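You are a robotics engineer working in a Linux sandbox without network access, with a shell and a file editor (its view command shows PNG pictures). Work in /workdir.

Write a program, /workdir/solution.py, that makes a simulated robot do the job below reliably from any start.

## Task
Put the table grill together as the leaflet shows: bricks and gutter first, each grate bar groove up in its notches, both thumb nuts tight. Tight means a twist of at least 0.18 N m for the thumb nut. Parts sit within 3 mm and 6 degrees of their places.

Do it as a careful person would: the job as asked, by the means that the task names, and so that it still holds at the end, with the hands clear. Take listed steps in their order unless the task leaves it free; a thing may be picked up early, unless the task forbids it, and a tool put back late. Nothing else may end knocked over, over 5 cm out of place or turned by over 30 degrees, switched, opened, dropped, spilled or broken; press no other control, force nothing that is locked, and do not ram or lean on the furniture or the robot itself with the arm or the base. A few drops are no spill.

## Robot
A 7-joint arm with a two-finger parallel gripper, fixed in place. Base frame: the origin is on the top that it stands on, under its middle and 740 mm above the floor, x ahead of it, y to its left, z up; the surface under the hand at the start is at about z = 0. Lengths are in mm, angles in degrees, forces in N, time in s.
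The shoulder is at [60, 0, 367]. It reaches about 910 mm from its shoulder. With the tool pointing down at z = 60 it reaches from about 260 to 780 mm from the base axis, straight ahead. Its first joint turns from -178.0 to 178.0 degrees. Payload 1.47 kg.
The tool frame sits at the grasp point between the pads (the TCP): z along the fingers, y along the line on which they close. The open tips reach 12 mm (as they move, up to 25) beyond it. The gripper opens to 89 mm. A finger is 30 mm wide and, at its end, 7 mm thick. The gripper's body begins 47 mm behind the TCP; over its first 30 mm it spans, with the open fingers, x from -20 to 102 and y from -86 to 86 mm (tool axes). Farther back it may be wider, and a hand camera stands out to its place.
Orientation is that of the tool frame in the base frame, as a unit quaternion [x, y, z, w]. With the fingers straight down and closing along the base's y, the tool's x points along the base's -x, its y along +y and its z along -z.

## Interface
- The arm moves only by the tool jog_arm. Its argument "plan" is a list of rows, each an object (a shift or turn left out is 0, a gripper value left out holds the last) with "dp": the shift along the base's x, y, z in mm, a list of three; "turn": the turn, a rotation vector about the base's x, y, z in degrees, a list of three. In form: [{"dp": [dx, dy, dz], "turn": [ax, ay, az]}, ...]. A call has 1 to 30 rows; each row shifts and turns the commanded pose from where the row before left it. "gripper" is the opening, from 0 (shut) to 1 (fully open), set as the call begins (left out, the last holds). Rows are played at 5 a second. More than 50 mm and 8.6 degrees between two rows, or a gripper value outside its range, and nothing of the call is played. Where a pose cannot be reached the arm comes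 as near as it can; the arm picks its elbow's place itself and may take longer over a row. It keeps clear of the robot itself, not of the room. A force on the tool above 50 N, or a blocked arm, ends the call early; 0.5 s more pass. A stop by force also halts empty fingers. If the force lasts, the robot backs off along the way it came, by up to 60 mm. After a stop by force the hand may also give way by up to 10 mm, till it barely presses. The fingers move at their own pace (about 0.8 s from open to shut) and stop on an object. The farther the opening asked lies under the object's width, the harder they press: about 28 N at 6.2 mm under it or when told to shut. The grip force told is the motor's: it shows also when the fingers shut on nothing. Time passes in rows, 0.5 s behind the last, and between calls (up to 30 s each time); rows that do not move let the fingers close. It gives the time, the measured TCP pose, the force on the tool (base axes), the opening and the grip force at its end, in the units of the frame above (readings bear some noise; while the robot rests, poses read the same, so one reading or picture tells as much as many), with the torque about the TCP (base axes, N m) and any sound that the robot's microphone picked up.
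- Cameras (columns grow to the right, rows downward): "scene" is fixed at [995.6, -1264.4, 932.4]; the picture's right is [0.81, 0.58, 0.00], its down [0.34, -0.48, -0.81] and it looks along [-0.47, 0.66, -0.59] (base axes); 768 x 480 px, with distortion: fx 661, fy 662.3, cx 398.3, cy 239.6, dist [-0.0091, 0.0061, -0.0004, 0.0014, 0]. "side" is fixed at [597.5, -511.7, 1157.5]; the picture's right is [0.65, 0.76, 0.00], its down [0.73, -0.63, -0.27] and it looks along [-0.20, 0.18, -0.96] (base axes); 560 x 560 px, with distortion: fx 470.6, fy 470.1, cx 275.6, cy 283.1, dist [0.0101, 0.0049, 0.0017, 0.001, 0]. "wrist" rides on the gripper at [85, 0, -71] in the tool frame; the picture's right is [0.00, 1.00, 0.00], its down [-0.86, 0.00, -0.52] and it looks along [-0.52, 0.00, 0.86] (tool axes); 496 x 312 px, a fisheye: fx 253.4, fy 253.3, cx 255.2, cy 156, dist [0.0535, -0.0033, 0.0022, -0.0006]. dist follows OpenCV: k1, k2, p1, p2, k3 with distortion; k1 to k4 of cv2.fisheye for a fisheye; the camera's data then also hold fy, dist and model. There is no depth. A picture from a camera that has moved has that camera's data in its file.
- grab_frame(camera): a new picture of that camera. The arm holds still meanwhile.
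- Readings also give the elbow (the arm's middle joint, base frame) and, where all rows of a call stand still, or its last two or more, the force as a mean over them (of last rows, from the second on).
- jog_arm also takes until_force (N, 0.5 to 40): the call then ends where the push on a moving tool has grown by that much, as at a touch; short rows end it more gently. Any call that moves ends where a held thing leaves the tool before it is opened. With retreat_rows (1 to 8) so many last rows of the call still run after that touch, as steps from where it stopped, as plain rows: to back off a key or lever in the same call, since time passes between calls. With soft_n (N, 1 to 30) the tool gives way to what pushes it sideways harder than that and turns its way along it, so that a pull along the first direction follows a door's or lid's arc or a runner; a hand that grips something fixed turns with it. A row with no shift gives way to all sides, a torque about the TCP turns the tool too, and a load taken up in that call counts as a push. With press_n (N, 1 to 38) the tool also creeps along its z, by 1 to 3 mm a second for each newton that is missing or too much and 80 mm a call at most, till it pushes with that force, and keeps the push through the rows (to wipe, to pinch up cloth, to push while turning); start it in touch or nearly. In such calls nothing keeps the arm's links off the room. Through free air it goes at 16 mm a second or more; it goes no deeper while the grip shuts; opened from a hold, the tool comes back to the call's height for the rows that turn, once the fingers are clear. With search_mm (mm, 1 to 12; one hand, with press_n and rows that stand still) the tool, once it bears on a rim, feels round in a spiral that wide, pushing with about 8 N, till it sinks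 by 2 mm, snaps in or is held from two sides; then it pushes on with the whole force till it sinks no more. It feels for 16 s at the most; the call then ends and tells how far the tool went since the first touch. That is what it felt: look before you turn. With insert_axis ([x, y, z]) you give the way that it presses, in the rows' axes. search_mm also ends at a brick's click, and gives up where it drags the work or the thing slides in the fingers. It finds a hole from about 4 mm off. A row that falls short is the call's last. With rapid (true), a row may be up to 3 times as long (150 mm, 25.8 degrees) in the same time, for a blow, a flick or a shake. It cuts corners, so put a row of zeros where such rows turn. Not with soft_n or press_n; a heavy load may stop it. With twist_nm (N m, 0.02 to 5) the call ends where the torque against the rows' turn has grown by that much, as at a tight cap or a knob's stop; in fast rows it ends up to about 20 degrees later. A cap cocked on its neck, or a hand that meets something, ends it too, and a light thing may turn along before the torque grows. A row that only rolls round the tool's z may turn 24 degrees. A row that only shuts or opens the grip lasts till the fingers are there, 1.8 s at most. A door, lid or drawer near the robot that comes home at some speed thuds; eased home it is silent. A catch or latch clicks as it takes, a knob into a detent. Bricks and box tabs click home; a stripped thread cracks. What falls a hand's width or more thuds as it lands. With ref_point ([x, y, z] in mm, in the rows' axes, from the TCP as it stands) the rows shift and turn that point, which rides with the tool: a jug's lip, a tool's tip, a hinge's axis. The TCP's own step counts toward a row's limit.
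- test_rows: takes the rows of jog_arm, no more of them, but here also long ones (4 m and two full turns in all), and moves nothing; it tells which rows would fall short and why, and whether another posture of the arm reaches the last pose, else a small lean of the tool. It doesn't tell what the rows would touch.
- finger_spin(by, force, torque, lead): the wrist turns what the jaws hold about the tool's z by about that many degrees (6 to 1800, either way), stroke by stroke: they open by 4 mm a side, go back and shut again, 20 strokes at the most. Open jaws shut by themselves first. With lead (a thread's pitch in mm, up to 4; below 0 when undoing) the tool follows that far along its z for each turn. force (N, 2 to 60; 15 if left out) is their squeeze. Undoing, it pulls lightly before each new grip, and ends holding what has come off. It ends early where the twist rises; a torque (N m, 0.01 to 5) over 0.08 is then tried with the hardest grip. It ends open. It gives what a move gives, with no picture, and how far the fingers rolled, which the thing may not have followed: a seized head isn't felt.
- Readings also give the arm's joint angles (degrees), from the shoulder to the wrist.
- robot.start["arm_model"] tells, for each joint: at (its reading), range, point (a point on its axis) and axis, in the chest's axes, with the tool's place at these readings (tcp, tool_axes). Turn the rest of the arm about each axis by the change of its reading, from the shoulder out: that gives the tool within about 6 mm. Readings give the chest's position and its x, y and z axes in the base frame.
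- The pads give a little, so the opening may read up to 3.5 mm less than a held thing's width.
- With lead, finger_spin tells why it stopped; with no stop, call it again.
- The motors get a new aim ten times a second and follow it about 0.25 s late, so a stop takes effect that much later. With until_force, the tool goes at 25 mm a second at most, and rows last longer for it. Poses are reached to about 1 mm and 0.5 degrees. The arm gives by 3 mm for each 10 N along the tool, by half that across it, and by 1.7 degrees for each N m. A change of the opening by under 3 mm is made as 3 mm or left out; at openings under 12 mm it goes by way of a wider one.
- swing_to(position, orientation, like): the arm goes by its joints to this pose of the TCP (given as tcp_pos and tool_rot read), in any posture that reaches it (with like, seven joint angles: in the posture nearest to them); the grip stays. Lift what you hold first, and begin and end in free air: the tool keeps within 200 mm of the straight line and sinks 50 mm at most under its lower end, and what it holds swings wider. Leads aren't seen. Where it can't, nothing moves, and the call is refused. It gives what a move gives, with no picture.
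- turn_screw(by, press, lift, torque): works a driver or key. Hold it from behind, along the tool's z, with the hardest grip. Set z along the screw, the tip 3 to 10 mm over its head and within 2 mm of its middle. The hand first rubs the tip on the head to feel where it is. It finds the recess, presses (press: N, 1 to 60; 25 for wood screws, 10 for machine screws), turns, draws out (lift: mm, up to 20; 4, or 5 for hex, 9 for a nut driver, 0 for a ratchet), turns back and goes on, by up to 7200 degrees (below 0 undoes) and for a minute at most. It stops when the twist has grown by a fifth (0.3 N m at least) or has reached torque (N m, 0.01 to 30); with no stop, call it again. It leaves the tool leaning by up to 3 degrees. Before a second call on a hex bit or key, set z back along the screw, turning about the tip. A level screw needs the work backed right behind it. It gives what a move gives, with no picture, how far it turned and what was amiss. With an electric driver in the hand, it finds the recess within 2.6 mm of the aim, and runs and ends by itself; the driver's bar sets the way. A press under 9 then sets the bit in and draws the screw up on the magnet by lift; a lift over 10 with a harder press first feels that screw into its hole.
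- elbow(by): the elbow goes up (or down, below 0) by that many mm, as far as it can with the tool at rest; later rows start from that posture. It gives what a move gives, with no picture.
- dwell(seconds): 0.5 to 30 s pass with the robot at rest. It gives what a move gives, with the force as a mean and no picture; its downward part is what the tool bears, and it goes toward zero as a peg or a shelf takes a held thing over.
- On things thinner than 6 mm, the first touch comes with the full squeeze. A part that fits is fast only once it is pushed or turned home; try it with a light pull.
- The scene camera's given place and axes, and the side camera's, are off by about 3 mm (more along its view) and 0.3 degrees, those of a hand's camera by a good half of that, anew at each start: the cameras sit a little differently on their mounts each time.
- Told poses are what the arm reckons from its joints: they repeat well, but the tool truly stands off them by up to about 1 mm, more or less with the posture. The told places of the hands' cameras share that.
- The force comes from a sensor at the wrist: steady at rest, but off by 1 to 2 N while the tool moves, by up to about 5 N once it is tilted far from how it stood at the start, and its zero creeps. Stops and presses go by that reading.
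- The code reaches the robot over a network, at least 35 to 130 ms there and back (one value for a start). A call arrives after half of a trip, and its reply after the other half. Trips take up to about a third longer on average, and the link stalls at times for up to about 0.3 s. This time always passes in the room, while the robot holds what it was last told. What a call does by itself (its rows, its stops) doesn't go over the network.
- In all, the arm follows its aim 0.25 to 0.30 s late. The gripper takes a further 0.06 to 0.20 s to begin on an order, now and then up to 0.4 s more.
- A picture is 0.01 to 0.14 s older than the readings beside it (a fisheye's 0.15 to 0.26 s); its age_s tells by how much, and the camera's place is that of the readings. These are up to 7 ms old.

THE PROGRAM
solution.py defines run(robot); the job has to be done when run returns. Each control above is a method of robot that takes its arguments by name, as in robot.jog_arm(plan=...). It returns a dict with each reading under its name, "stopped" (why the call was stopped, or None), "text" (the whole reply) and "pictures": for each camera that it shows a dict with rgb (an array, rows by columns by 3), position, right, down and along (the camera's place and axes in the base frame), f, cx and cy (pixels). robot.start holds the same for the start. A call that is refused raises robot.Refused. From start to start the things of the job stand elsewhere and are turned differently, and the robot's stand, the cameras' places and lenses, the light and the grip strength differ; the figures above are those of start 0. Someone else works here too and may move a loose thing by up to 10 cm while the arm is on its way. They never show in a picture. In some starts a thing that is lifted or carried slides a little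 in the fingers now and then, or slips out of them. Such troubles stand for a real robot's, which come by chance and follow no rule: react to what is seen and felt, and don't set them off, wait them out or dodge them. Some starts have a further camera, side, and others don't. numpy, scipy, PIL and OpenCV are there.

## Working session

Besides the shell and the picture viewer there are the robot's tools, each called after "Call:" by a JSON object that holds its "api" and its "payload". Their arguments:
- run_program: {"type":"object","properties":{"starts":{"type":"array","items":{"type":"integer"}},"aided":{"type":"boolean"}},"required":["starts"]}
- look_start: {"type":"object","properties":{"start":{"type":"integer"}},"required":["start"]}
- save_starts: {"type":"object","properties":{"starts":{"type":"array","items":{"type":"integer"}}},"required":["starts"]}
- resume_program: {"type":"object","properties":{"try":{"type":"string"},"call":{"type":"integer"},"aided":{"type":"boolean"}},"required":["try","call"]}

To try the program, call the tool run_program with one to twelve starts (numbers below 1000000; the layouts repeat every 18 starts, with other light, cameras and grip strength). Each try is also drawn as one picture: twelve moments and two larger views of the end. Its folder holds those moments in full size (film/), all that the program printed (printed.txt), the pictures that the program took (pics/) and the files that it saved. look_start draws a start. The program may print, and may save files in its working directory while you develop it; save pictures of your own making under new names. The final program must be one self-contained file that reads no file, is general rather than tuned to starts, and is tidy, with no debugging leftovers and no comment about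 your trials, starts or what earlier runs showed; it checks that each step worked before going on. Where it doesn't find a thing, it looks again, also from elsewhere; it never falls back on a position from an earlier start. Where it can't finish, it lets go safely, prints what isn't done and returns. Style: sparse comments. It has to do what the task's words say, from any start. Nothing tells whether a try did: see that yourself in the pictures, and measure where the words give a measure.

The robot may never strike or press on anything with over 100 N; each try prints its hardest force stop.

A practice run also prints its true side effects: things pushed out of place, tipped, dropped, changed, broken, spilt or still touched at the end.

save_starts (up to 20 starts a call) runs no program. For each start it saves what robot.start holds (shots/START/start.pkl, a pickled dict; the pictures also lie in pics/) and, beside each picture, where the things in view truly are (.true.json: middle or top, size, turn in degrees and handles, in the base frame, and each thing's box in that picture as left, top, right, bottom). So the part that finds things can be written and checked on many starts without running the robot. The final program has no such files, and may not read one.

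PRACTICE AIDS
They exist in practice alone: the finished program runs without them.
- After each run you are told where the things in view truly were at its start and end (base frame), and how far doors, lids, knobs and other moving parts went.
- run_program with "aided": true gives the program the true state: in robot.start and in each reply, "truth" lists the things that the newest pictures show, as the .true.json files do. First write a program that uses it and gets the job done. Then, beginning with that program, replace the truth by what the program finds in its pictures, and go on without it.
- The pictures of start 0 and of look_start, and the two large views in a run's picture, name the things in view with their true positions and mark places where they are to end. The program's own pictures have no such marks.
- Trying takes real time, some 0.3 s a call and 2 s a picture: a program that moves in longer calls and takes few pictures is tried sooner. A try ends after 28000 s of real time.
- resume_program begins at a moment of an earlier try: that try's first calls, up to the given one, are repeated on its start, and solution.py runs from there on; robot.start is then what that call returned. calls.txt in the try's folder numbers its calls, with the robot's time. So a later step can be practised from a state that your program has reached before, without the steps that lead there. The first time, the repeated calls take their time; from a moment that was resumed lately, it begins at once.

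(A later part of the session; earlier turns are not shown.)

```bash
cd /workdir && wc -l src/*.py && cat mk.sh mkf.sh ed.py && cat src/a_geometry.py src/b_models.py
```

```text
  171 src/a_geometry.py
  237 src/b_models.py
   93 src/c_arm.py
  221 src/d_vision.py
  142 src/d_wfallen.py
  603 src/e_job.py
   14 src/f_run.py
  171 src/t_debug.py
   16 src/t_survey.py
    8 src/x1.py
 1676 total
#!/bin/bash
# mk.sh upto [resume state]
cd /workdir; cat src/[a-g]_*.py src/t_debug.py > solution.py; echo "UPTO=$1; RESUME='$2'; $3" >> solution.py; python -c "import ast;ast.parse(open('solution.py').read())"
#!/bin/bash
cd /workdir; cat src/[a-g]_*.py > solution.py; python -c "import ast;ast.parse(open('solution.py').read())"; wc solution.py
def sub(p,*pairs):
    p='/workdir/src/'+p;s=open(p).read()
    for a,b in zip(pairs[::2],pairs[1::2]):
        assert s.count(a)==1,(p,a,s.count(a)); s=s.replace(a,b)
    open(p,'w').write(s)
def cut(p,a,b,new):
    p='/workdir/src/'+p;s=open(p).read();assert s.count(a)==1,(a,s.count(a));i=s.index(a);j=s.index(b,i+1) if b else len(s)
    open(p,'w').write(s[:i]+new+s[j:])
"""Assembles the table grill, guided by the wrist camera and the wrist's force sensor."""
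import contextlib
import copy
import functools
import itertools
from dataclasses import dataclass
from typing import Callable

import cv2
import numpy as np
from scipy.spatial.transform import Rotation

inv = np.linalg.inv
norm = np.linalg.norm


class Trouble(Exception):
    """A step cannot be done."""


class Lost(Trouble):
    """The held part has left the fingers."""


# Poses are 4 x 4 matrices, in mm and degrees.

def rigid(position, rotation):
    pose = np.tile(np.eye(4), np.shape(rotation)[:-2] + (1, 1))
    pose[..., :3, :3], pose[..., :3, 3] = rotation, position
    return pose


def frame(x=0.0, y=0.0, z=0.0, yaw=0.0, pitch=0.0, roll=0.0):
    return rigid((x, y, z), Rotation.from_euler("ZYX", (yaw, pitch, roll), degrees=True).as_matrix())


def downward(x, y, z, yaw, pitch=0.0, roll=0.0):
    """Tool pose with its camera side toward yaw; pitch swings the fingers to that side."""
    return frame(x, y, z, yaw, roll=180) @ frame(pitch=pitch, roll=roll)


def from_vector(vector):
    return rigid(vector[..., :3], Rotation.from_rotvec(vector[..., 3:], degrees=True).as_matrix())


def to_vector(pose):
    return np.r_[pose[:3, 3], Rotation.from_matrix(pose[:3, :3]).as_rotvec(degrees=True)]


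def difference(start, end):
    """Shift and turn from one pose to another, along the base's axes."""
    return to_vector(rigid(end[:3, 3] - start[:3, 3], end[:3, :3] @ start[:3, :3].T))


def apply(pose, points):
    return np.asarray(points, float) @ pose[:3, :3].T + pose[:3, 3]


def raised(pose, height):
    return frame(z=height) @ pose


def shift(length, bearing):
    return frame(*apply(frame(yaw=bearing), (length, 0, 0)))


def heading(pose):
    return np.degrees(np.arctan2(pose[1, 0], pose[0, 0]))


def tilt(pose):
    return np.degrees(np.arccos(np.clip(pose[2, 2], -1, 1)))


def wrap(angle):
    return (angle + 180) % 360 - 180


def cuboids(*rows, mirror=""):
    """Cuboids from rows (x0, x1, y0, y1, z0, z1), with their mirror images in the named axes."""
    boxes = np.array(rows, float).reshape(-1, 3, 2)
    for axis in map("xyz".index, mirror):
        images = boxes.copy()
        images[:, axis] = -boxes[:, axis, ::-1]
        boxes = np.unique(np.vstack([boxes, images]), axis=0)
    return boxes


def distance(points, boxes):
    """Signed distance of each point from a union of cuboids."""
    out = np.abs(points[:, None] - boxes.mean(2)) - np.diff(boxes)[..., 0] / 2
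    return (norm(np.maximum(out, 0), axis=2) + np.minimum(out.max(2), 0)).min(1)


def blocked(points, eye, boxes):
    """Which points are hidden from the eye by the cuboids."""
    rays = eye - points
    rays[np.abs(rays) < 1e-6] = 1e-6
    cuts = (boxes + (0.06, -0.06) - points[:, None, :, None]) / rays[:, None, :, None]
    enter, leave = cuts.min(3).max(2), cuts.max(3).min(2)
    return ((leave > enter) & (leave > 0) & (enter < 1)).any(1)


def line(start, end, step=2.5):
    """Rows of (point, direction) along a straight edge."""
    start, span = np.array(start, float), np.subtract(end, start)
    count = max(2, round(norm(span) / step))
    points = start + span * (np.arange(count)[:, None] + 0.5) / count
    return np.c_[points, np.tile(span / norm(span), (count, 1))]


def circle(x, z, radius, count):
    angles = np.linspace(0, 2 * np.pi, count, endpoint=False)
    cos, sin, zero = np.cos(angles), np.sin(angles), np.zeros(count)
    return np.c_[x + radius * cos, radius * sin, z + zero, -sin, cos, zero]


def outline(boxes, step=2.5):
    """Rows of (point, direction) along the convex edges of a union of cuboids."""
    rows = []
    for box, axis, (i, j) in itertools.product(boxes, range(3), itertools.product((0, 1), repeat=2)):
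        if box[axis, 1] - box[axis, 0] < 5:
            continue
        b, c = (axis + 1) % 3, (axis + 2) % 3
        ends = np.zeros((2, 3))
        ends[:, axis], ends[:, b], ends[:, c] = box[axis], box[b, i], box[c, j]
        edge = line(*ends, step)
        around = [p * np.eye(3)[b] + q * np.eye(3)[c] for p in (-0.1, 0.1) for q in (-0.1, 0.1)]
        filled = sum(distance(edge[:, :3] + shift, boxes) < 0 for shift in around)
        rows.append(edge[filled == 1])
    return np.vstack(rows)


class Shape:
    """A solid of cuboids and the edges that pictures show of it; `core` is what hides those."""

    def __init__(self, solid, edges=None, core=None):
        self.solid = solid
        self.core = solid if core is None else core
        self.edges = edges
        self.footprint = (self.core if self.core.any() else solid) * [[1], [1], [0]] + [[0, 0], [0, 0], [-99, 99]]
        self.skin = np.vstack([outline(solid, 5)[:, :3], solid.mean(2)])
        self.bounds = np.stack([solid[:, :, 0].min(0), solid[:, :, 1].max(0)], 1)[None]
        self.corners = np.array(list(itertools.product(*self.bounds[0])))

    def showing(self, edges):
        other = copy.copy(self)
        other.edges = edges
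        return other

    def bottom(self, pose):
        return apply(pose, self.skin)[:, 2].min()

    def cover(self):
        """Points that lie within the shape as seen from above, and points just around it."""
        x, y = np.meshgrid(*(np.arange(low - 10, high + 10.1, 2) for low, high in self.bounds[0, :2]))
        points = np.c_[x.ravel(), y.ravel(), np.zeros(x.size)]
        depth = distance(points, self.footprint)
        return points[depth < -0.9], points[(depth > 3.9) & (depth < 10)]


def gap(shape, pose, other, other_pose, limit=15.0):
    """Distance between two shapes, up to the limit."""
    least = limit
    for a, b, between in ((shape, other, inv(other_pose) @ pose), (other, shape, inv(pose) @ other_pose)):
        points = apply(between, a.skin)
        points = points[distance(points, b.bounds) < limit]
        if len(points):
            least = min(least, distance(points, b.solid).min())
    return least


FULL_OPENING = 88.8
STRAIGHTEST_ELBOW = 35
CAMERA_PLACE = (85, 0, -71)
WRIST = (0, 0, -270)


def tips(opening):
    """How far the finger tips stand beyond the TCP."""
    return np.sqrt(55 ** 2 - (opening / 2 - 9) ** 2) - 29.9


@functools.cache
def hand(opening):
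    y, z = opening / 2, tips(opening)
    fingers = cuboids((-15.5, 15.5, y, y + 7, z - 38, z), (-8.5, 8.5, y, y + 13.5, z - 38, z - 8),
                      (-15, 15, y + 1, y + 18, z - 53, z - 38), (-14.5, 14.5, y / 2, y + 33, z - 68, z - 50),
                      (-7, 7, y + 26, y + 53, z - 90, z - 62), (-24, 33, -53, 53, -110, -47), mirror="y")
    rest = cuboids((-58, -30, -18, 18, -122, -80), (66, 114, -16, 16, -102, -64), (-40, 66, -45, 45, -180, -100))
    return Shape(np.vstack([fingers, rest]), core=fingers + (-1.5, 1.5))


def firebox():
    """x runs from ear to ear and y toward the back wall; the origin is on the table."""
    body = cuboids((126.3, 130, -85, 85, 26, 78), (126.3, 130, -85, -69, 78, 100), (126.3, 130, -61, 21, 78, 100),
                   (126.3, 130, 29, 85, 78, 100), (-126.3, 126.3, 81, 85, 26, 100), (-126.3, 126.3, -85, -81, 26, 74),
                   (-126.3, 126.3, -81, 81, 26, 29.5), (130, 178, -50, 50, 73, 76),
                   (-120.5, 120.5, 28.2, 30.7, 29.5, 35), (-120.5, 120.5, -30.7, -28.2, 29.5, 35),
                   (38.3, 40.9, -28.2, 28.2, 29.5, 35), (118, 120.5, -28.2, 28.2, 29.5, 35),
                   (100, 124, -132.8, -85, 43, 46), (121.2, 124, -130, -101.8, 46, 58),
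                   (100, 124, -132.8, -130, 46, 58), (100, 124, -101.8, -99, 46, 58),
                   (96.5, 111.2, 90, 92.5, 62, 96), (111.2, 114.4, 85, 92.5, 62, 99.5), mirror="x")
    pegs = cuboids((161, 167, -3, 3, 76, 116), (161.5, 166.5, 32.5, 37.5, 76, 89), mirror="xy")
    return Shape(np.vstack([body, pegs]), outline(body, 4))


def rail():
    teeth = [(x - 6, x + 6, -3, 3, 20, 29) for x in (0, 30, 60, 90)]
    solid = cuboids((-125, 125, -3, 3, 0, 14), (-135, 135, -3, 3, 14, 20), (114, 135, -3, 3, 20, 29), *teeth,
                    mirror="x")
    return Shape(solid, outline(solid))


def block(length, width, height):
    solid = cuboids((-length / 2, length / 2, -width / 2, width / 2, 0, height))
    return Shape(solid, outline(solid))


def handle():
    shape = block(110, 24, 24)
    shape.edges = np.vstack([shape.edges] + [circle(x, 24, 3.65, 10) for x in (-35, 0, 35)])
    return shape


def nut():
    solid = cuboids((-13, 13, -5, 5, 0, 16), (-5, 5, -13, 13, 0, 16), (-10.5, 10.5, -10.5, 10.5, 0, 16))
    return Shape(solid, np.vstack([circle(0, 16, 13, 32), circle(0, 16, 3.5, 12)]), core=cuboids((0, 0, 0, 0, 0, 0)))


def gutter():
    solid = cuboids((-120, 120, -13, 13, 0, 1.5), (-120, 120, 10.5, 13, 0, 22), (117.5, 120, -13, 13, 0, 22),
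                    mirror="xy")
    hull = block(240, 26, 22)
    return Shape(solid, hull.edges, core=hull.solid)


def shield():
    solid = cuboids((-110, 110, -1.5, 1.5, 0, 80), (-110, 110, -4, 4, 80, 88))
    caps = np.vstack([circle(x, 85, 3.3, 20) for x in (-106.3, 106.3)])
    rim = [line((-106, y, 85), (106, y, 85)) for y in (-3.3, 3.3)] + [caps[np.abs(caps[:, 0]) > 107.5]]
    return Shape(solid, np.vstack(rim), core=cuboids((-109, 109, -1.5, 1.5, 0, 80), (-107, 107, -3, 3, 80, 85)))


def bar():
    solid = cuboids((-95, 95, -8, 8, 0, 16), (-41, 41, -3, 3, -5, 0))
    core = cuboids((-95, 95, -8, 8, 0, 8), (-95, 95, 7, 8, 8, 16), mirror="y")
    edges = outline(solid[:1])
    grooves = [line((x, 0, 9), (x, y, 16), 1.5) for x in (-95, 95) for y in (-6.2, 6.2)]
    return Shape(solid, np.vstack([edges[(edges[:, 4] == 0) | (edges[:, 2] == 0)], *grooves]), core)


def ramp(value, low, high):
    return np.clip((value - low) / (high - low), 0, 1)


def creamy(red, green, blue):
    return ramp((green - blue) / (green + blue), 0.02, 0.06)


def golden(red, green, blue):
    return ramp((green - blue) / (green + blue), 0.1, 0.2)


def reddish(red, green, blue):
    return ramp((red - green) / (red + green), 0.02, 0.07) * ramp((red - blue) / (red + blue), 0, 0.04)


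def dark(red, green, blue):
    return 1 - blue / 255


def silvery(red, green, blue):
    return ramp(np.abs((red - blue) / (red + blue) + 0.02), 0.11, 0.05) * ramp(red, 40, 200)


class Grip:
    """Where the shut finger tips meet on a part. `pose` is the tool's to the part, `held` the part's to the tool.

    A grip with a `lie` is given in that frame, and is meant for a part that has fallen.
    """

    def __init__(self, width, spare, tip, yaw=0, pitch=0, roll=0, cost=0, lie=None):
        base, aside = np.eye(4) if lie is None else lie, 1.5 * np.sign(tip[1]) * (yaw == 0)
        self.pose = base @ frame(y=aside) @ downward(*tip, yaw, pitch, roll) @ frame(z=-tips(width))
        self.held = frame(z=tips(width)) @ inv(base @ downward(*tip, yaw, pitch))
        self.width, self.opening, self.release = width, min(round(width + spare, 1), 88), width + min(spare, 7)
        self.cost, self.lie = cost, lie


def tugs(width, places, sides=(0,)):
    return [Grip(width, 10, (x, y, 4 + 15.5 * np.sin(np.radians(pitch))), pitch=pitch, cost=pitch / 10 + abs(x) / 40)
            for x in places for y in sides for pitch in (0, 30, 60)]


def teeth_grips():
    """Grips by which a leaning or flat rail can be taken up and held upright."""
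    grips = [Grip(72, 10, (0, 0, 21.4), yaw, lie=np.eye(4)) for yaw in (90, -90)]
    for yaw, pitch in itertools.product((90, -90), (25, 32, 40)):
        angle = np.radians(pitch)
        y, z = 15.5 * np.cos(angle) - 2, 20.7 + 5 * np.tan(angle) - 15.5 * np.sin(angle)
        grips.append(Grip(72, 8, (0, y * np.sign(yaw), z), yaw, -pitch, lie=np.eye(4)))
    return grips


@dataclass(eq=False)
class Kind:
    """A sort of part. Its frame is at the middle of its underside, with x along its length."""

    name: str
    shape: Shape
    levels: tuple  # heights of the edges to search for
    colour: Callable
    merit: float  # what the search's score and the share of matching edges have to reach together
    rest: float  # height at which it waits
    seats: list  # poses in the firebox's frame
    entry: float  # it can catch from this far above its seat
    slack: float  # and is past all catches at this height
    grips: list
    tugs: list = ()  # grips for drawing it out from under something
    turns: tuple = (0, 180)
    hollows: range = ()  # places along its length where its top is hollow
    marks: np.ndarray = None  # edges that tell which side is up
    blanks: np.ndarray = None  # lines beside those that show no edge
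    rescues: list = ()  # grips by which it goes from a fall straight to its seat
    reversible: bool = False

    @property
    def size(self):
        return self.shape.bounds[0, :, 1] * (2, 2, 1)

    def middle(self, pose):
        return apply(pose, (0, 0, self.size[2] / 2))

    def rolled(self, pose, angle):
        return pose @ frame(z=self.size[2] / 2, roll=angle) @ frame(z=-self.size[2] / 2)

    def lies(self):
        """For each way to lay it down, the frame at the middle of what is then its underside, and its size there."""
        turns, (low, high) = Rotation.create_group("O").as_matrix().round(), self.shape.bounds[0].T
        return [(rigid((low + high) / 2, turn) @ frame(z=-size[2] / 2), size)
                for turn, size in zip(turns, (high - low) @ np.abs(turns))]

    def fetching_grips(self):
        grips = []
        for lie, (length, width, height) in self.lies:
            leans = ((0, 0), (20, 0), (40, 0), (0, -20), (0, 20))
            for share, (pitch, roll), (depth, spare) in itertools.product((0, -0.15, 0.15, -0.3, 0.3), leans,
                                                                          ((14, 16), (14, 10), (9, 10))):
                z = max(height - depth, 1.2) + 15.5 * np.sin(np.radians(pitch))
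                cost = abs(share) * length / 10 + (pitch + 3 * abs(roll)) / 20 + (30 - depth - spare) / 4
                if width < 78:
                    grips.append(Grip(width, spare + abs(roll) * depth / 30, (share * length, 0, z), 0, pitch, roll,
                                      cost + (width > length), lie))
        return grips

    def tipping_grips(self):
        """Grips that hold it both lying and stood on its end."""
        return [Grip(width, spare, (min(12, length / 2 - 13), 0, max(13, height - 6)), 0, 50, 0, (22 - spare) / 5, lie)
                for lie, (length, width, height) in self.lies if width < 78 and length > 1.5 * height
                for spare in (22, 12)]


@dataclass(eq=False)
class Part:
    kind: Kind
    pose: np.ndarray
    seat: np.ndarray = None
    held: np.ndarray = None
    insertions: int = 0


FIREBOX = firebox()
FIREBOX_TOP = FIREBOX.showing(FIREBOX.edges[FIREBOX.edges[:, 2] > 40])
ROBOT_FOOT = Shape(cuboids((-140, 139, -128, 140, 71, 103)))
RAIL_RACK = Shape(cuboids((-88, 88, -25, 25, -6, 14)))
BAR_RACK = Shape(cuboids((50, 70, -30, 30, -12, 0), mirror="x"))

BRICK = Kind("firebrick", block(74, 54, 22), (22,), creamy, 1.9, 0,
             [frame(x, 0, 29.5) for x in (0, -79.4, 79.4)], 5.5, 2.8,
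             [Grip(54, spare, (0, 0, height), cost=(12 - spare + height - 10) / 4)
              for spare in (12, 7) for height in (10, 14.5)], tugs(54, (0, -20, -35, 20, 35)), reversible=True)
GUTTER = Kind("fat gutter", gutter(), (22,), silvery, 1.8, 0, [frame(0, -116, 46)], 12, 6,
              [Grip(2.5, 10, (0, side * 11.75, 9), roll=roll, cost=abs(roll) / 3)
               for side in (-1, 1) for roll in (0, -5, 5)], tugs(2.5, (-45, -90, 45, 90), (-11.75, 11.75)),
              hollows=range(-104, 105, 8),
              marks=np.vstack([line((-117, y, z), (117, y, z)) for y in (-10.3, 10.3) for z in (1.7, 22)]))
RAIL = Kind("notched rail", rail(), (29, 20), golden, 1.35, 6, [frame(0, y, 64) for y in (-65, 25)], 22, 6,
            [Grip(72, 8, (0, 0, 21.4), yaw=90)], rescues=teeth_grips())
BAR = Kind("grate bar", bar(), (16,), silvery, 1.6, 12, [frame(x, -20, 84, 90) for x in range(-105, 106, 30)], 9, 2.5,
           [Grip(16, 10, (0, 0, z), pitch=pitch, cost=pitch / 5) for z, pitch in ((8.5, 0), (10, 15), (12.5, 30))],
           hollows=range(-87, 88, 6),
           marks=np.vstack([line((-38, y, -5), (38, y, -5)) for y in (-3, 3)]),
           blanks=np.vstack([line((x, y, -5), (1.8 * x, y, -5)) for x in (-46, 46) for y in (-3, 3)]))
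SHIELD = Kind("wind shield", shield(), (85,), silvery, 1.85, 6, [frame(0, 87.5, 65)], 35, 6,
              [Grip(8, 14, (x, 0, 70), cost=abs(x) / 4) for x in (0, -30, 30)],
              rescues=[Grip(8, 20, (x, 0, 70), cost=abs(x) / 4, lie=np.eye(4)) for x in (0, -30, 30)])
HANDLE = Kind("handle", handle(), (24,), reddish, 1.9, 0, [frame(x, 0, 76, 90) for x in (-163.5, 163.5)], 40, 6,
              [Grip(24, spare, (0, 0, 9), cost=(14 - spare) / 4) for spare in (14, 7)], tugs(24, (0, -25, -45, 25, 45)),
              hollows=range(-35, 36, 35), reversible=True)
NUT = Kind("thumb nut", nut(), (16,), creamy, 2.1, 0, [frame(x, 0, 100) for x in (-163.5, 163.5)], 16, 9,
           [Grip(25.5, spare, (0, 0, 4), cost=(13 - spare) / 4) for spare in (13, 8)], tugs(25.5, (-8, 0, 8)),
           tuple(range(0, 360, 30)), reversible=True)
LEAFLET_ORDER = (BRICK, GUTTER, RAIL, BAR, SHIELD, HANDLE, NUT)
```

```bash
cd /workdir && cat src/c_arm.py
```

```text
class Arm:
    """The robot's motions. `pose` is where the tool is, `aim` where it was sent, `holding` the width of what it holds."""

    def __init__(self, robot):
        self.robot = robot
        self.model = {key: np.array(value) for key, value in robot.start["arm_model"].items()}
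        self.chest = np.array(robot.start["chest position"])
        self.holding = None
        self.read(robot.start)
        self.aim = self.pose

    def read(self, reply):
        self.pose = rigid(reply["tcp_pos"], Rotation.from_quat(reply["tool_rot"]).as_matrix())
        self.width = reply["gripper_width"]
        self.force = np.array(reply["ft_force"])
        self.torque = np.array(reply["wrist_torque"])
        self.joints = np.array(reply["joint angles"])
        self.stopped = reply["stopped"] or ""
        if self.stopped:
            self.aim = self.pose
        if self.holding and ("left the tool" in self.stopped or self.width < self.holding / 2):
            self.holding = None
            raise Lost("a part slipped out of the fingers")

    def forward(self, joints):
        """Tool pose and Jacobian (per radian) at these joint angles."""
        model, chain, axes, points = self.model, frame(*self.chest), [], []
        for axis, point, turn in zip(model["axis"], model["point"], np.radians(joints - model["at"])):
            axes.append(chain[:3, :3] @ axis)
            points.append(apply(chain, point))
            rotation = cv2.Rodrigues(axis * turn)[0]
            chain = chain @ rigid(point - rotation @ point, rotation)
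        pose = chain @ rigid(model["tcp"], model["tool_axes"].T)
        return pose, np.c_[np.cross(axes, pose[:3, 3] - points), axes].T

    def posture(self, pose):
        """Joint angles, elbow up and well inside their ranges, that reach the pose; else None."""
        x, y = pose[:2, 3]
        bearing = np.degrees(np.arctan2(y, x - self.model["point"][0, 0]))
        swivel = 48 * ramp(x, 350, 430) * ramp(y, -130, -50)  # keeps the forearm away from the fireplace
        joints = np.array([bearing - swivel, 15, swivel, 115, 0, 50, wrap(bearing - heading(pose))])
        low, high = (self.model["range"] + (2, -2)).T
        low[3] = STRAIGHTEST_ELBOW
        weight = np.array([1, 1, 1, 200, 200, 200])
        for _ in range(30):
            reached, jacobian = self.forward(joints)
            error = difference(reached, pose)
            if np.abs(error).max() < 0.2:
                return joints
            error[3:] = np.radians(error[3:])
            system = np.vstack([jacobian * weight[:, None], np.diag([5, 5, 60, 5, 15, 5, 5])])
            step = np.degrees(np.linalg.lstsq(system, np.r_[error * weight, np.zeros(7)], rcond=None)[0])
            joints = np.clip(joints + step * min(1, 25 / np.abs(step).max()), low, high)
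        return None

    def swing(self, pose):
        joints = self.posture(pose)
        if joints is None:
            raise Trouble("a pose is out of reach")
        self.aim = pose
        self.read(self.robot.swing_to(position=pose[:3, 3].tolist(), like=joints.tolist(),
                                      orientation=Rotation.from_matrix(pose[:3, :3]).as_quat().tolist()))
        if self.stopped:
            raise Trouble(f"the arm was stopped on its way: {self.stopped}")

    def move(self, pose, step=30.0, **options):
        """Goes straight to the pose. False if the move was stopped short."""
        start, change, self.aim = self.aim, difference(self.aim, pose), pose
        count = int(np.ceil(max(norm(change[:3]) / step, norm(change[3:]) / 6, 1)))
        rows = [{"dp": (change[:3] / count).tolist(), "turn": (change[3:] / count).tolist()}] * count
        for first in range(0, count, 30):
            self.read(self.robot.jog_arm(plan=rows[first:first + 30], **options))
            if "row's line" in self.stopped:
                done = np.clip(difference(start, self.pose)[:3] @ change[:3] / (change[:3] @ change[:3] + 1e-6), 0, 1)
                self.aim = rigid(start[:3, 3] + done * change[:3], from_vector(done * change)[:3, :3] @ start[:3, :3])
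            if self.stopped:
                return False
        return True

    def move_to_height(self, height, step=30.0, **options):
        return self.move(raised(self.aim, height - self.aim[2, 3]), step, **options)

    def wait(self, rows=2, **options):
        self.read(self.robot.jog_arm(plan=[{"dp": [0, 0, 0]}] * rows, **options))

    def grip(self, opening):
        self.holding = None
        self.wait(3, gripper=min(1.0, opening / FULL_OPENING))

    def picture(self):
        return self.robot.grab_frame(camera="wrist")["pictures"]["wrist"]
```

```bash
cd /workdir && cat src/d_vision.py
```

```text
class View:
    """A wrist picture. `camera` is the camera's pose, with the mount's correction."""

    def __init__(self, picture, tool, opening, correction):
        self.tool, self.hand = tool, hand(round(opening))
        self.image = (255 * (picture["rgb"] / 255) ** 0.7).astype(np.float32)
        self.focus, self.middle = np.array([picture["f"], picture["fy"]]), np.array([picture["cx"], picture["cy"]])
        self.bend = np.r_[picture["dist"][::-1], 1]
        axes = Rotation.from_matrix(np.c_[picture["right"], picture["down"], picture["along"]]).as_matrix()
        self.told = rigid(apply(tool, CAMERA_PLACE), axes)
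        self.camera = self.told @ correction

    def project(self, points):
        local = apply(inv(self.camera), points)
        radius = np.hypot(local[..., :1], local[..., 1:2]) + 1e-9
        angle = np.arctan2(radius, local[..., 2:])
        return local[..., :2] / radius * angle * np.polyval(self.bend, angle ** 2) * self.focus + self.middle

    def sample(self, image, pixels, method=cv2.INTER_LINEAR):
        return cv2.remap(image, pixels.astype(np.float32), None, method)

    def shows(self, points, things):
        """Which points lie in the picture, with neither the hand nor these (shape, pose) before them."""
        pixels = self.project(points)
        seen = ((pixels > 4) & (pixels < np.array(self.image.shape[1::-1]) - 5)).all(1)
        for shape, pose in [(self.hand, self.tool), *things]:
            local, eye = apply(inv(pose), points), apply(inv(pose), self.camera[:3, 3])
            near = np.flatnonzero(seen & blocked(local, eye, shape.bounds + (-2, 2)))
            seen[near] = ~blocked(local[near], eye, shape.core)
        return seen

    def clear(self):
        """The part of the picture that the fingers leave free."""
        mask = np.ones(self.image.shape[:2], np.float32)
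        for box in self.hand.core:
            corners = self.project(apply(self.tool, list(itertools.product(*box))))
            cv2.fillConvexPoly(mask, cv2.convexHull(corners.round().astype(np.int32)), 0)
        return mask

    def traces(self, shape, pose, things, reach):
        """The visible edge points of a shape and how the picture changes across them."""
        points, along = apply(pose, shape.edges[:, :3]), shape.edges[:, 3:] @ pose[:3, :3].T
        pixels = self.project(points)
        tangent = self.project(points + along) - pixels
        length = norm(tangent, axis=1)
        seen = self.shows(points, [(shape, pose), *things]) & (length * norm(points - self.camera[:3, 3], axis=1) > 90)
        if seen.sum() < 6:
            return None
        points, pixels, tangent = points[seen], pixels[seen], tangent[seen] / length[seen, None]
        normal = tangent[:, ::-1] * (-1, 1)
        offsets = np.arange(-reach - 1, reach + 1.1, 0.25)
        across = pixels[:, None] + offsets[:, None] * normal[:, None]
        profile = sum(self.sample(self.image, across + k * tangent[:, None], cv2.INTER_CUBIC) for k in (-1.2, 0, 1.2))
        slope = (profile[:, 4:] - profile[:, :-4]) / 3
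        gain = np.stack([((self.project(points + step) - pixels) * normal).sum(1) for step in np.eye(3) / 10], 1) * 10
        return Traces(points, gain, offsets[2:-2], slope)


@dataclass
class Traces:
    points: np.ndarray
    gain: np.ndarray
    offsets: np.ndarray
    slope: np.ndarray

    @classmethod
    def joined(cls, several):
        if several := [each for each in several if each]:
            points, gain, slope = map(np.concatenate, zip(*((each.points, each.gain, each.slope) for each in several)))
            return cls(points, gain, several[0].offsets, slope)
        return None

    def jacobian(self, pose):
        """Pixels across each edge for each mm and degree along the axes of the pose."""
        gain, points = self.gain @ pose[:3, :3], apply(inv(pose), self.points)
        return np.c_[gain, np.radians(np.cross(points, gain))]

    def nearest(self, reach):
        """Offset and weight of the best edge near each point. Bright areas spread a little in pictures."""
        strength, rows = norm(self.slope, axis=2), np.arange(len(self.slope))
        inner, offsets = strength[:, 1:-1], self.offsets[1:-1]
        merit = inner * (inner >= strength[:, :-2]) * (inner > strength[:, 2:]) * np.exp(-0.5 * (offsets / reach) ** 2)
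        best = merit.argmax(1) + 1
        before, peak, after = (strength[rows, best + k] for k in (-1, 0, 1))
        offset = self.offsets[best] + 0.125 * (before - after) / np.minimum(before - 2 * peak + after, -1e-6)
        offset += 0.3 * np.sign(self.slope[rows, best].sum(1))
        return offset, (merit.max(1) > 0) * (peak > 7) * np.minimum(peak / 25, 1) ** 2


def refine(views, shape, pose, spread, things=(), axes=np.eye(4), credit=0):
    """Fits a shape's pose to the edges in the views.

    `spread` tells how far it may shift and turn along `axes`, which are given in the shape's own frame.
    Returns the pose and the share of its edges that the picture shows: of the long ones or the ends, whichever is less.
    """
    change, prior = np.zeros(6), np.diag(1 / (np.array(spread) + 1e-4) ** 2)
    for reach in (3, 2.5, 2, 1.5, 1.2, 1.2):
        moved = pose @ axes @ from_vector(change)
        traces = Traces.joined(view.traces(shape, moved @ inv(axes), things, reach) for view in views)
        if not traces:
            return pose, credit / (credit + 1)
        jacobian, (offset, weight) = traces.jacobian(moved), traces.nearest(reach)
        step = np.zeros(6)
        for _ in range(3):
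            trust = weight / (1 + ((offset - jacobian @ step) / (0.4 * reach)) ** 2)
            step = np.linalg.solve(jacobian.T * trust @ jacobian + prior, jacobian.T @ (trust * offset) - prior @ change)
        change += step
    matched = (weight > 0.2) & (np.abs(offset - jacobian @ step) < 1)
    telling = np.abs(traces.jacobian(moved @ inv(axes))[:, :2])
    share = min((matched @ telling + credit) / (telling.sum(0) + credit + 1))
    return pose @ axes @ from_vector(change) @ inv(axes), share


def slide(view, shape, pose, things, reach=60):
    """The pose, shifted along its length to where the view shows the shape's long top edges begin and end."""
    half, side, top = shape.edges[:, :3].max(0)
    ridges = np.vstack([line((-half - reach, y, top), (half + reach, y, top), 1) for y in (-side, side)])
    traces = view.traces(shape.showing(ridges), pose, things, 1)
    if not traces:
        return pose
    x, strength = apply(inv(pose), traces.points)[:, 0], np.minimum(norm(traces.slope, axis=2).max(1) / 22, 1)
    shifts = np.arange(-reach, reach + 1)
    covered = np.abs(x - shifts[:, None]) < half
    usual = np.median(strength[covered[reach]]) if covered[reach].any() else 1
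    return pose @ frame(shifts[np.argmax(covered @ (strength - usual / 2) - np.abs(shifts) / 100)])


def fit(view, kind, pose, things):
    """The pose of a part that lies about here, and the share of its edges that the view shows."""
    shape, shiny = kind.shape, kind.colour is silvery
    if shiny:
        shape = shape.showing(shape.edges[shape.edges[:, 2] > 8])  # the sides mirror the table
    pose, share = refine([view], shape, pose, (4, 4, 0, 0, 0, 0 if kind is NUT else 3), things)
    if shiny:
        pose, share = refine([view], shape, slide(view, shape, pose, things), (1.5, 1, 0, 0, 0, 1), things)
    return pose, share


def calibrate(views, shape, pose):
    """Fits the correction of the camera's mount along with the pose of a shape that lies on the table."""
    spread = np.r_[10, 10, 0.3, 0.05, 0.05, 5, 2.5, 2.5, 2.5, 0.2, 0.2, 0.2]
    change, prior = np.zeros(12), np.diag(1 / spread ** 2)
    for reach in (5, 4, 3, 3, 2.5, 2, 1.5, 1.2, 1.2, 1.2):
        moved, rows = pose @ from_vector(change[:6]), []
        for view in views:
            view.camera = view.told @ from_vector(change[6:])
            traces = view.traces(shape, moved, (), reach)
            if traces:
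                rows.append(np.c_[traces.jacobian(moved), -traces.jacobian(view.camera), *traces.nearest(reach)])
        jacobian, offset, weight = np.split(np.vstack(rows), (12, 13), axis=1)
        weighted = jacobian * weight / (1 + (offset / (0.4 * reach)) ** 2)
        change += np.linalg.solve(weighted.T @ jacobian + prior, weighted.T @ offset[:, 0] - prior @ change)
    return from_vector(change[6:]), pose @ from_vector(change[:6])


CELL = 2.0


def features(image, seen, colour):
    """Two layers of edge direction and one of the colour's match."""
    image = cv2.GaussianBlur(image, None, 1)
    dx, dy = (cv2.Sobel(image, -1, *order) / 8 for order in ((1, 0), (0, 1)))
    cos, sin, energy = (dy * dy - dx * dx).sum(2), -2 * (dx * dy).sum(2), (dx * dx + dy * dy).sum(2)
    layers = np.dstack([cos / (energy + 30), sin / (energy + 30), colour(*cv2.split(image + 1))])
    layers *= cv2.erode(seen, np.ones((7, 7)))[..., None]
    return cv2.GaussianBlur(layers.astype(np.float32), None, 1)


def plan_view(view, centre, height, cells, colour):
    """The picture's features as a map of a level plane."""
    steps = np.arange(-2 * cells[0], 2 * cells[0] + 1) * CELL / 2, np.arange(-2 * cells[1], 2 * cells[1] + 1) * CELL / 2
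    x, y = np.meshgrid(*steps)
    pixels = view.project(np.dstack([x + centre[0], y + centre[1], np.full_like(x, height)]))
    return features(view.sample(view.image, pixels), view.sample(view.clear, pixels), colour)[::2, ::2]


def stencil(shape, height, yaw, cells, tinted):
    """What plan_view shows of a shape's edges at one height, and of its top."""
    def mark(points, layer, values):
        spots = (apply(frame(yaw=yaw), points)[:, :2] / CELL + cells).round().astype(int)
        np.add.at(layers[..., layer], (spots[:, 1], spots[:, 0]), values)

    layers = np.zeros((2 * cells[1] + 1, 2 * cells[0] + 1, 3), np.float32)
    edges = shape.edges[(np.abs(shape.edges[:, 2] - height) < 3) & (shape.edges[:, 5] == 0)]
    twice = 2 * (np.arctan2(edges[:, 4], edges[:, 3]) + np.radians(yaw))
    lengthwise = np.abs(edges[:, 3]) > 0.7
    weights = np.where(lengthwise, lengthwise.sum(), (~lengthwise).sum()) ** -0.6
    mark(edges[:, :3], 0, np.cos(twice) * weights / weights.sum())
    mark(edges[:, :3], 1, np.sin(twice) * weights / weights.sum())
    if tinted:
        inside, around = shape.cover
        mark(inside, 2, 1 / len(inside))
        mark(around, 2, -1 / len(around))
    return layers


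def search(view, shape, heights, colour, least, guess, reach, swing):
    """Scores and level poses within reach (mm) and swing (degrees) of a guess where the view shows the shape, best first."""
    radius = norm(np.abs(shape.bounds[0, :2]).max(1))
    turns = int(swing * np.radians(radius) / (1.5 * CELL) + 0.5)
    yaws = heading(guess) + (np.linspace(-swing, swing, 2 * turns + 1) if turns else np.zeros(1))
    corners = np.vstack([apply(frame(yaw=yaw), shape.corners) for yaw in yaws])
    cells = (corners.max(0)[:2] / CELL).astype(int) + 8
    margin = (np.broadcast_to(reach, 2) / CELL).astype(int)
    scores = 0
    for index, height in enumerate(heights):
        plan = plan_view(view, guess[:2, 3], guess[2, 3] + height, cells + margin, colour)
        scores += np.array([cv2.matchTemplate(plan, stencil(shape, height, yaw, cells, index == 0), cv2.TM_CCORR)
                            for yaw in yaws]) / len(heights)
    best, found = scores.max(0), []
    x, y = np.meshgrid(*(np.arange(-count, count + 1) * CELL for count in margin))
    spots = np.dstack([x, y, 0 * x]) + guess[:3, 3]
    while len(found) < 12 and best.max() > least:
        row, column = np.unravel_index(best.argmax(), best.shape)
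        pose = frame(*spots[row, column], yaws[scores[:, row, column].argmax()])
        found.append((best.max(), pose))
        best[(np.abs(apply(inv(pose), spots)[..., :2]) < np.diff(shape.bounds[0, :2]).T - 1).all(2)] = -1
    return found
```

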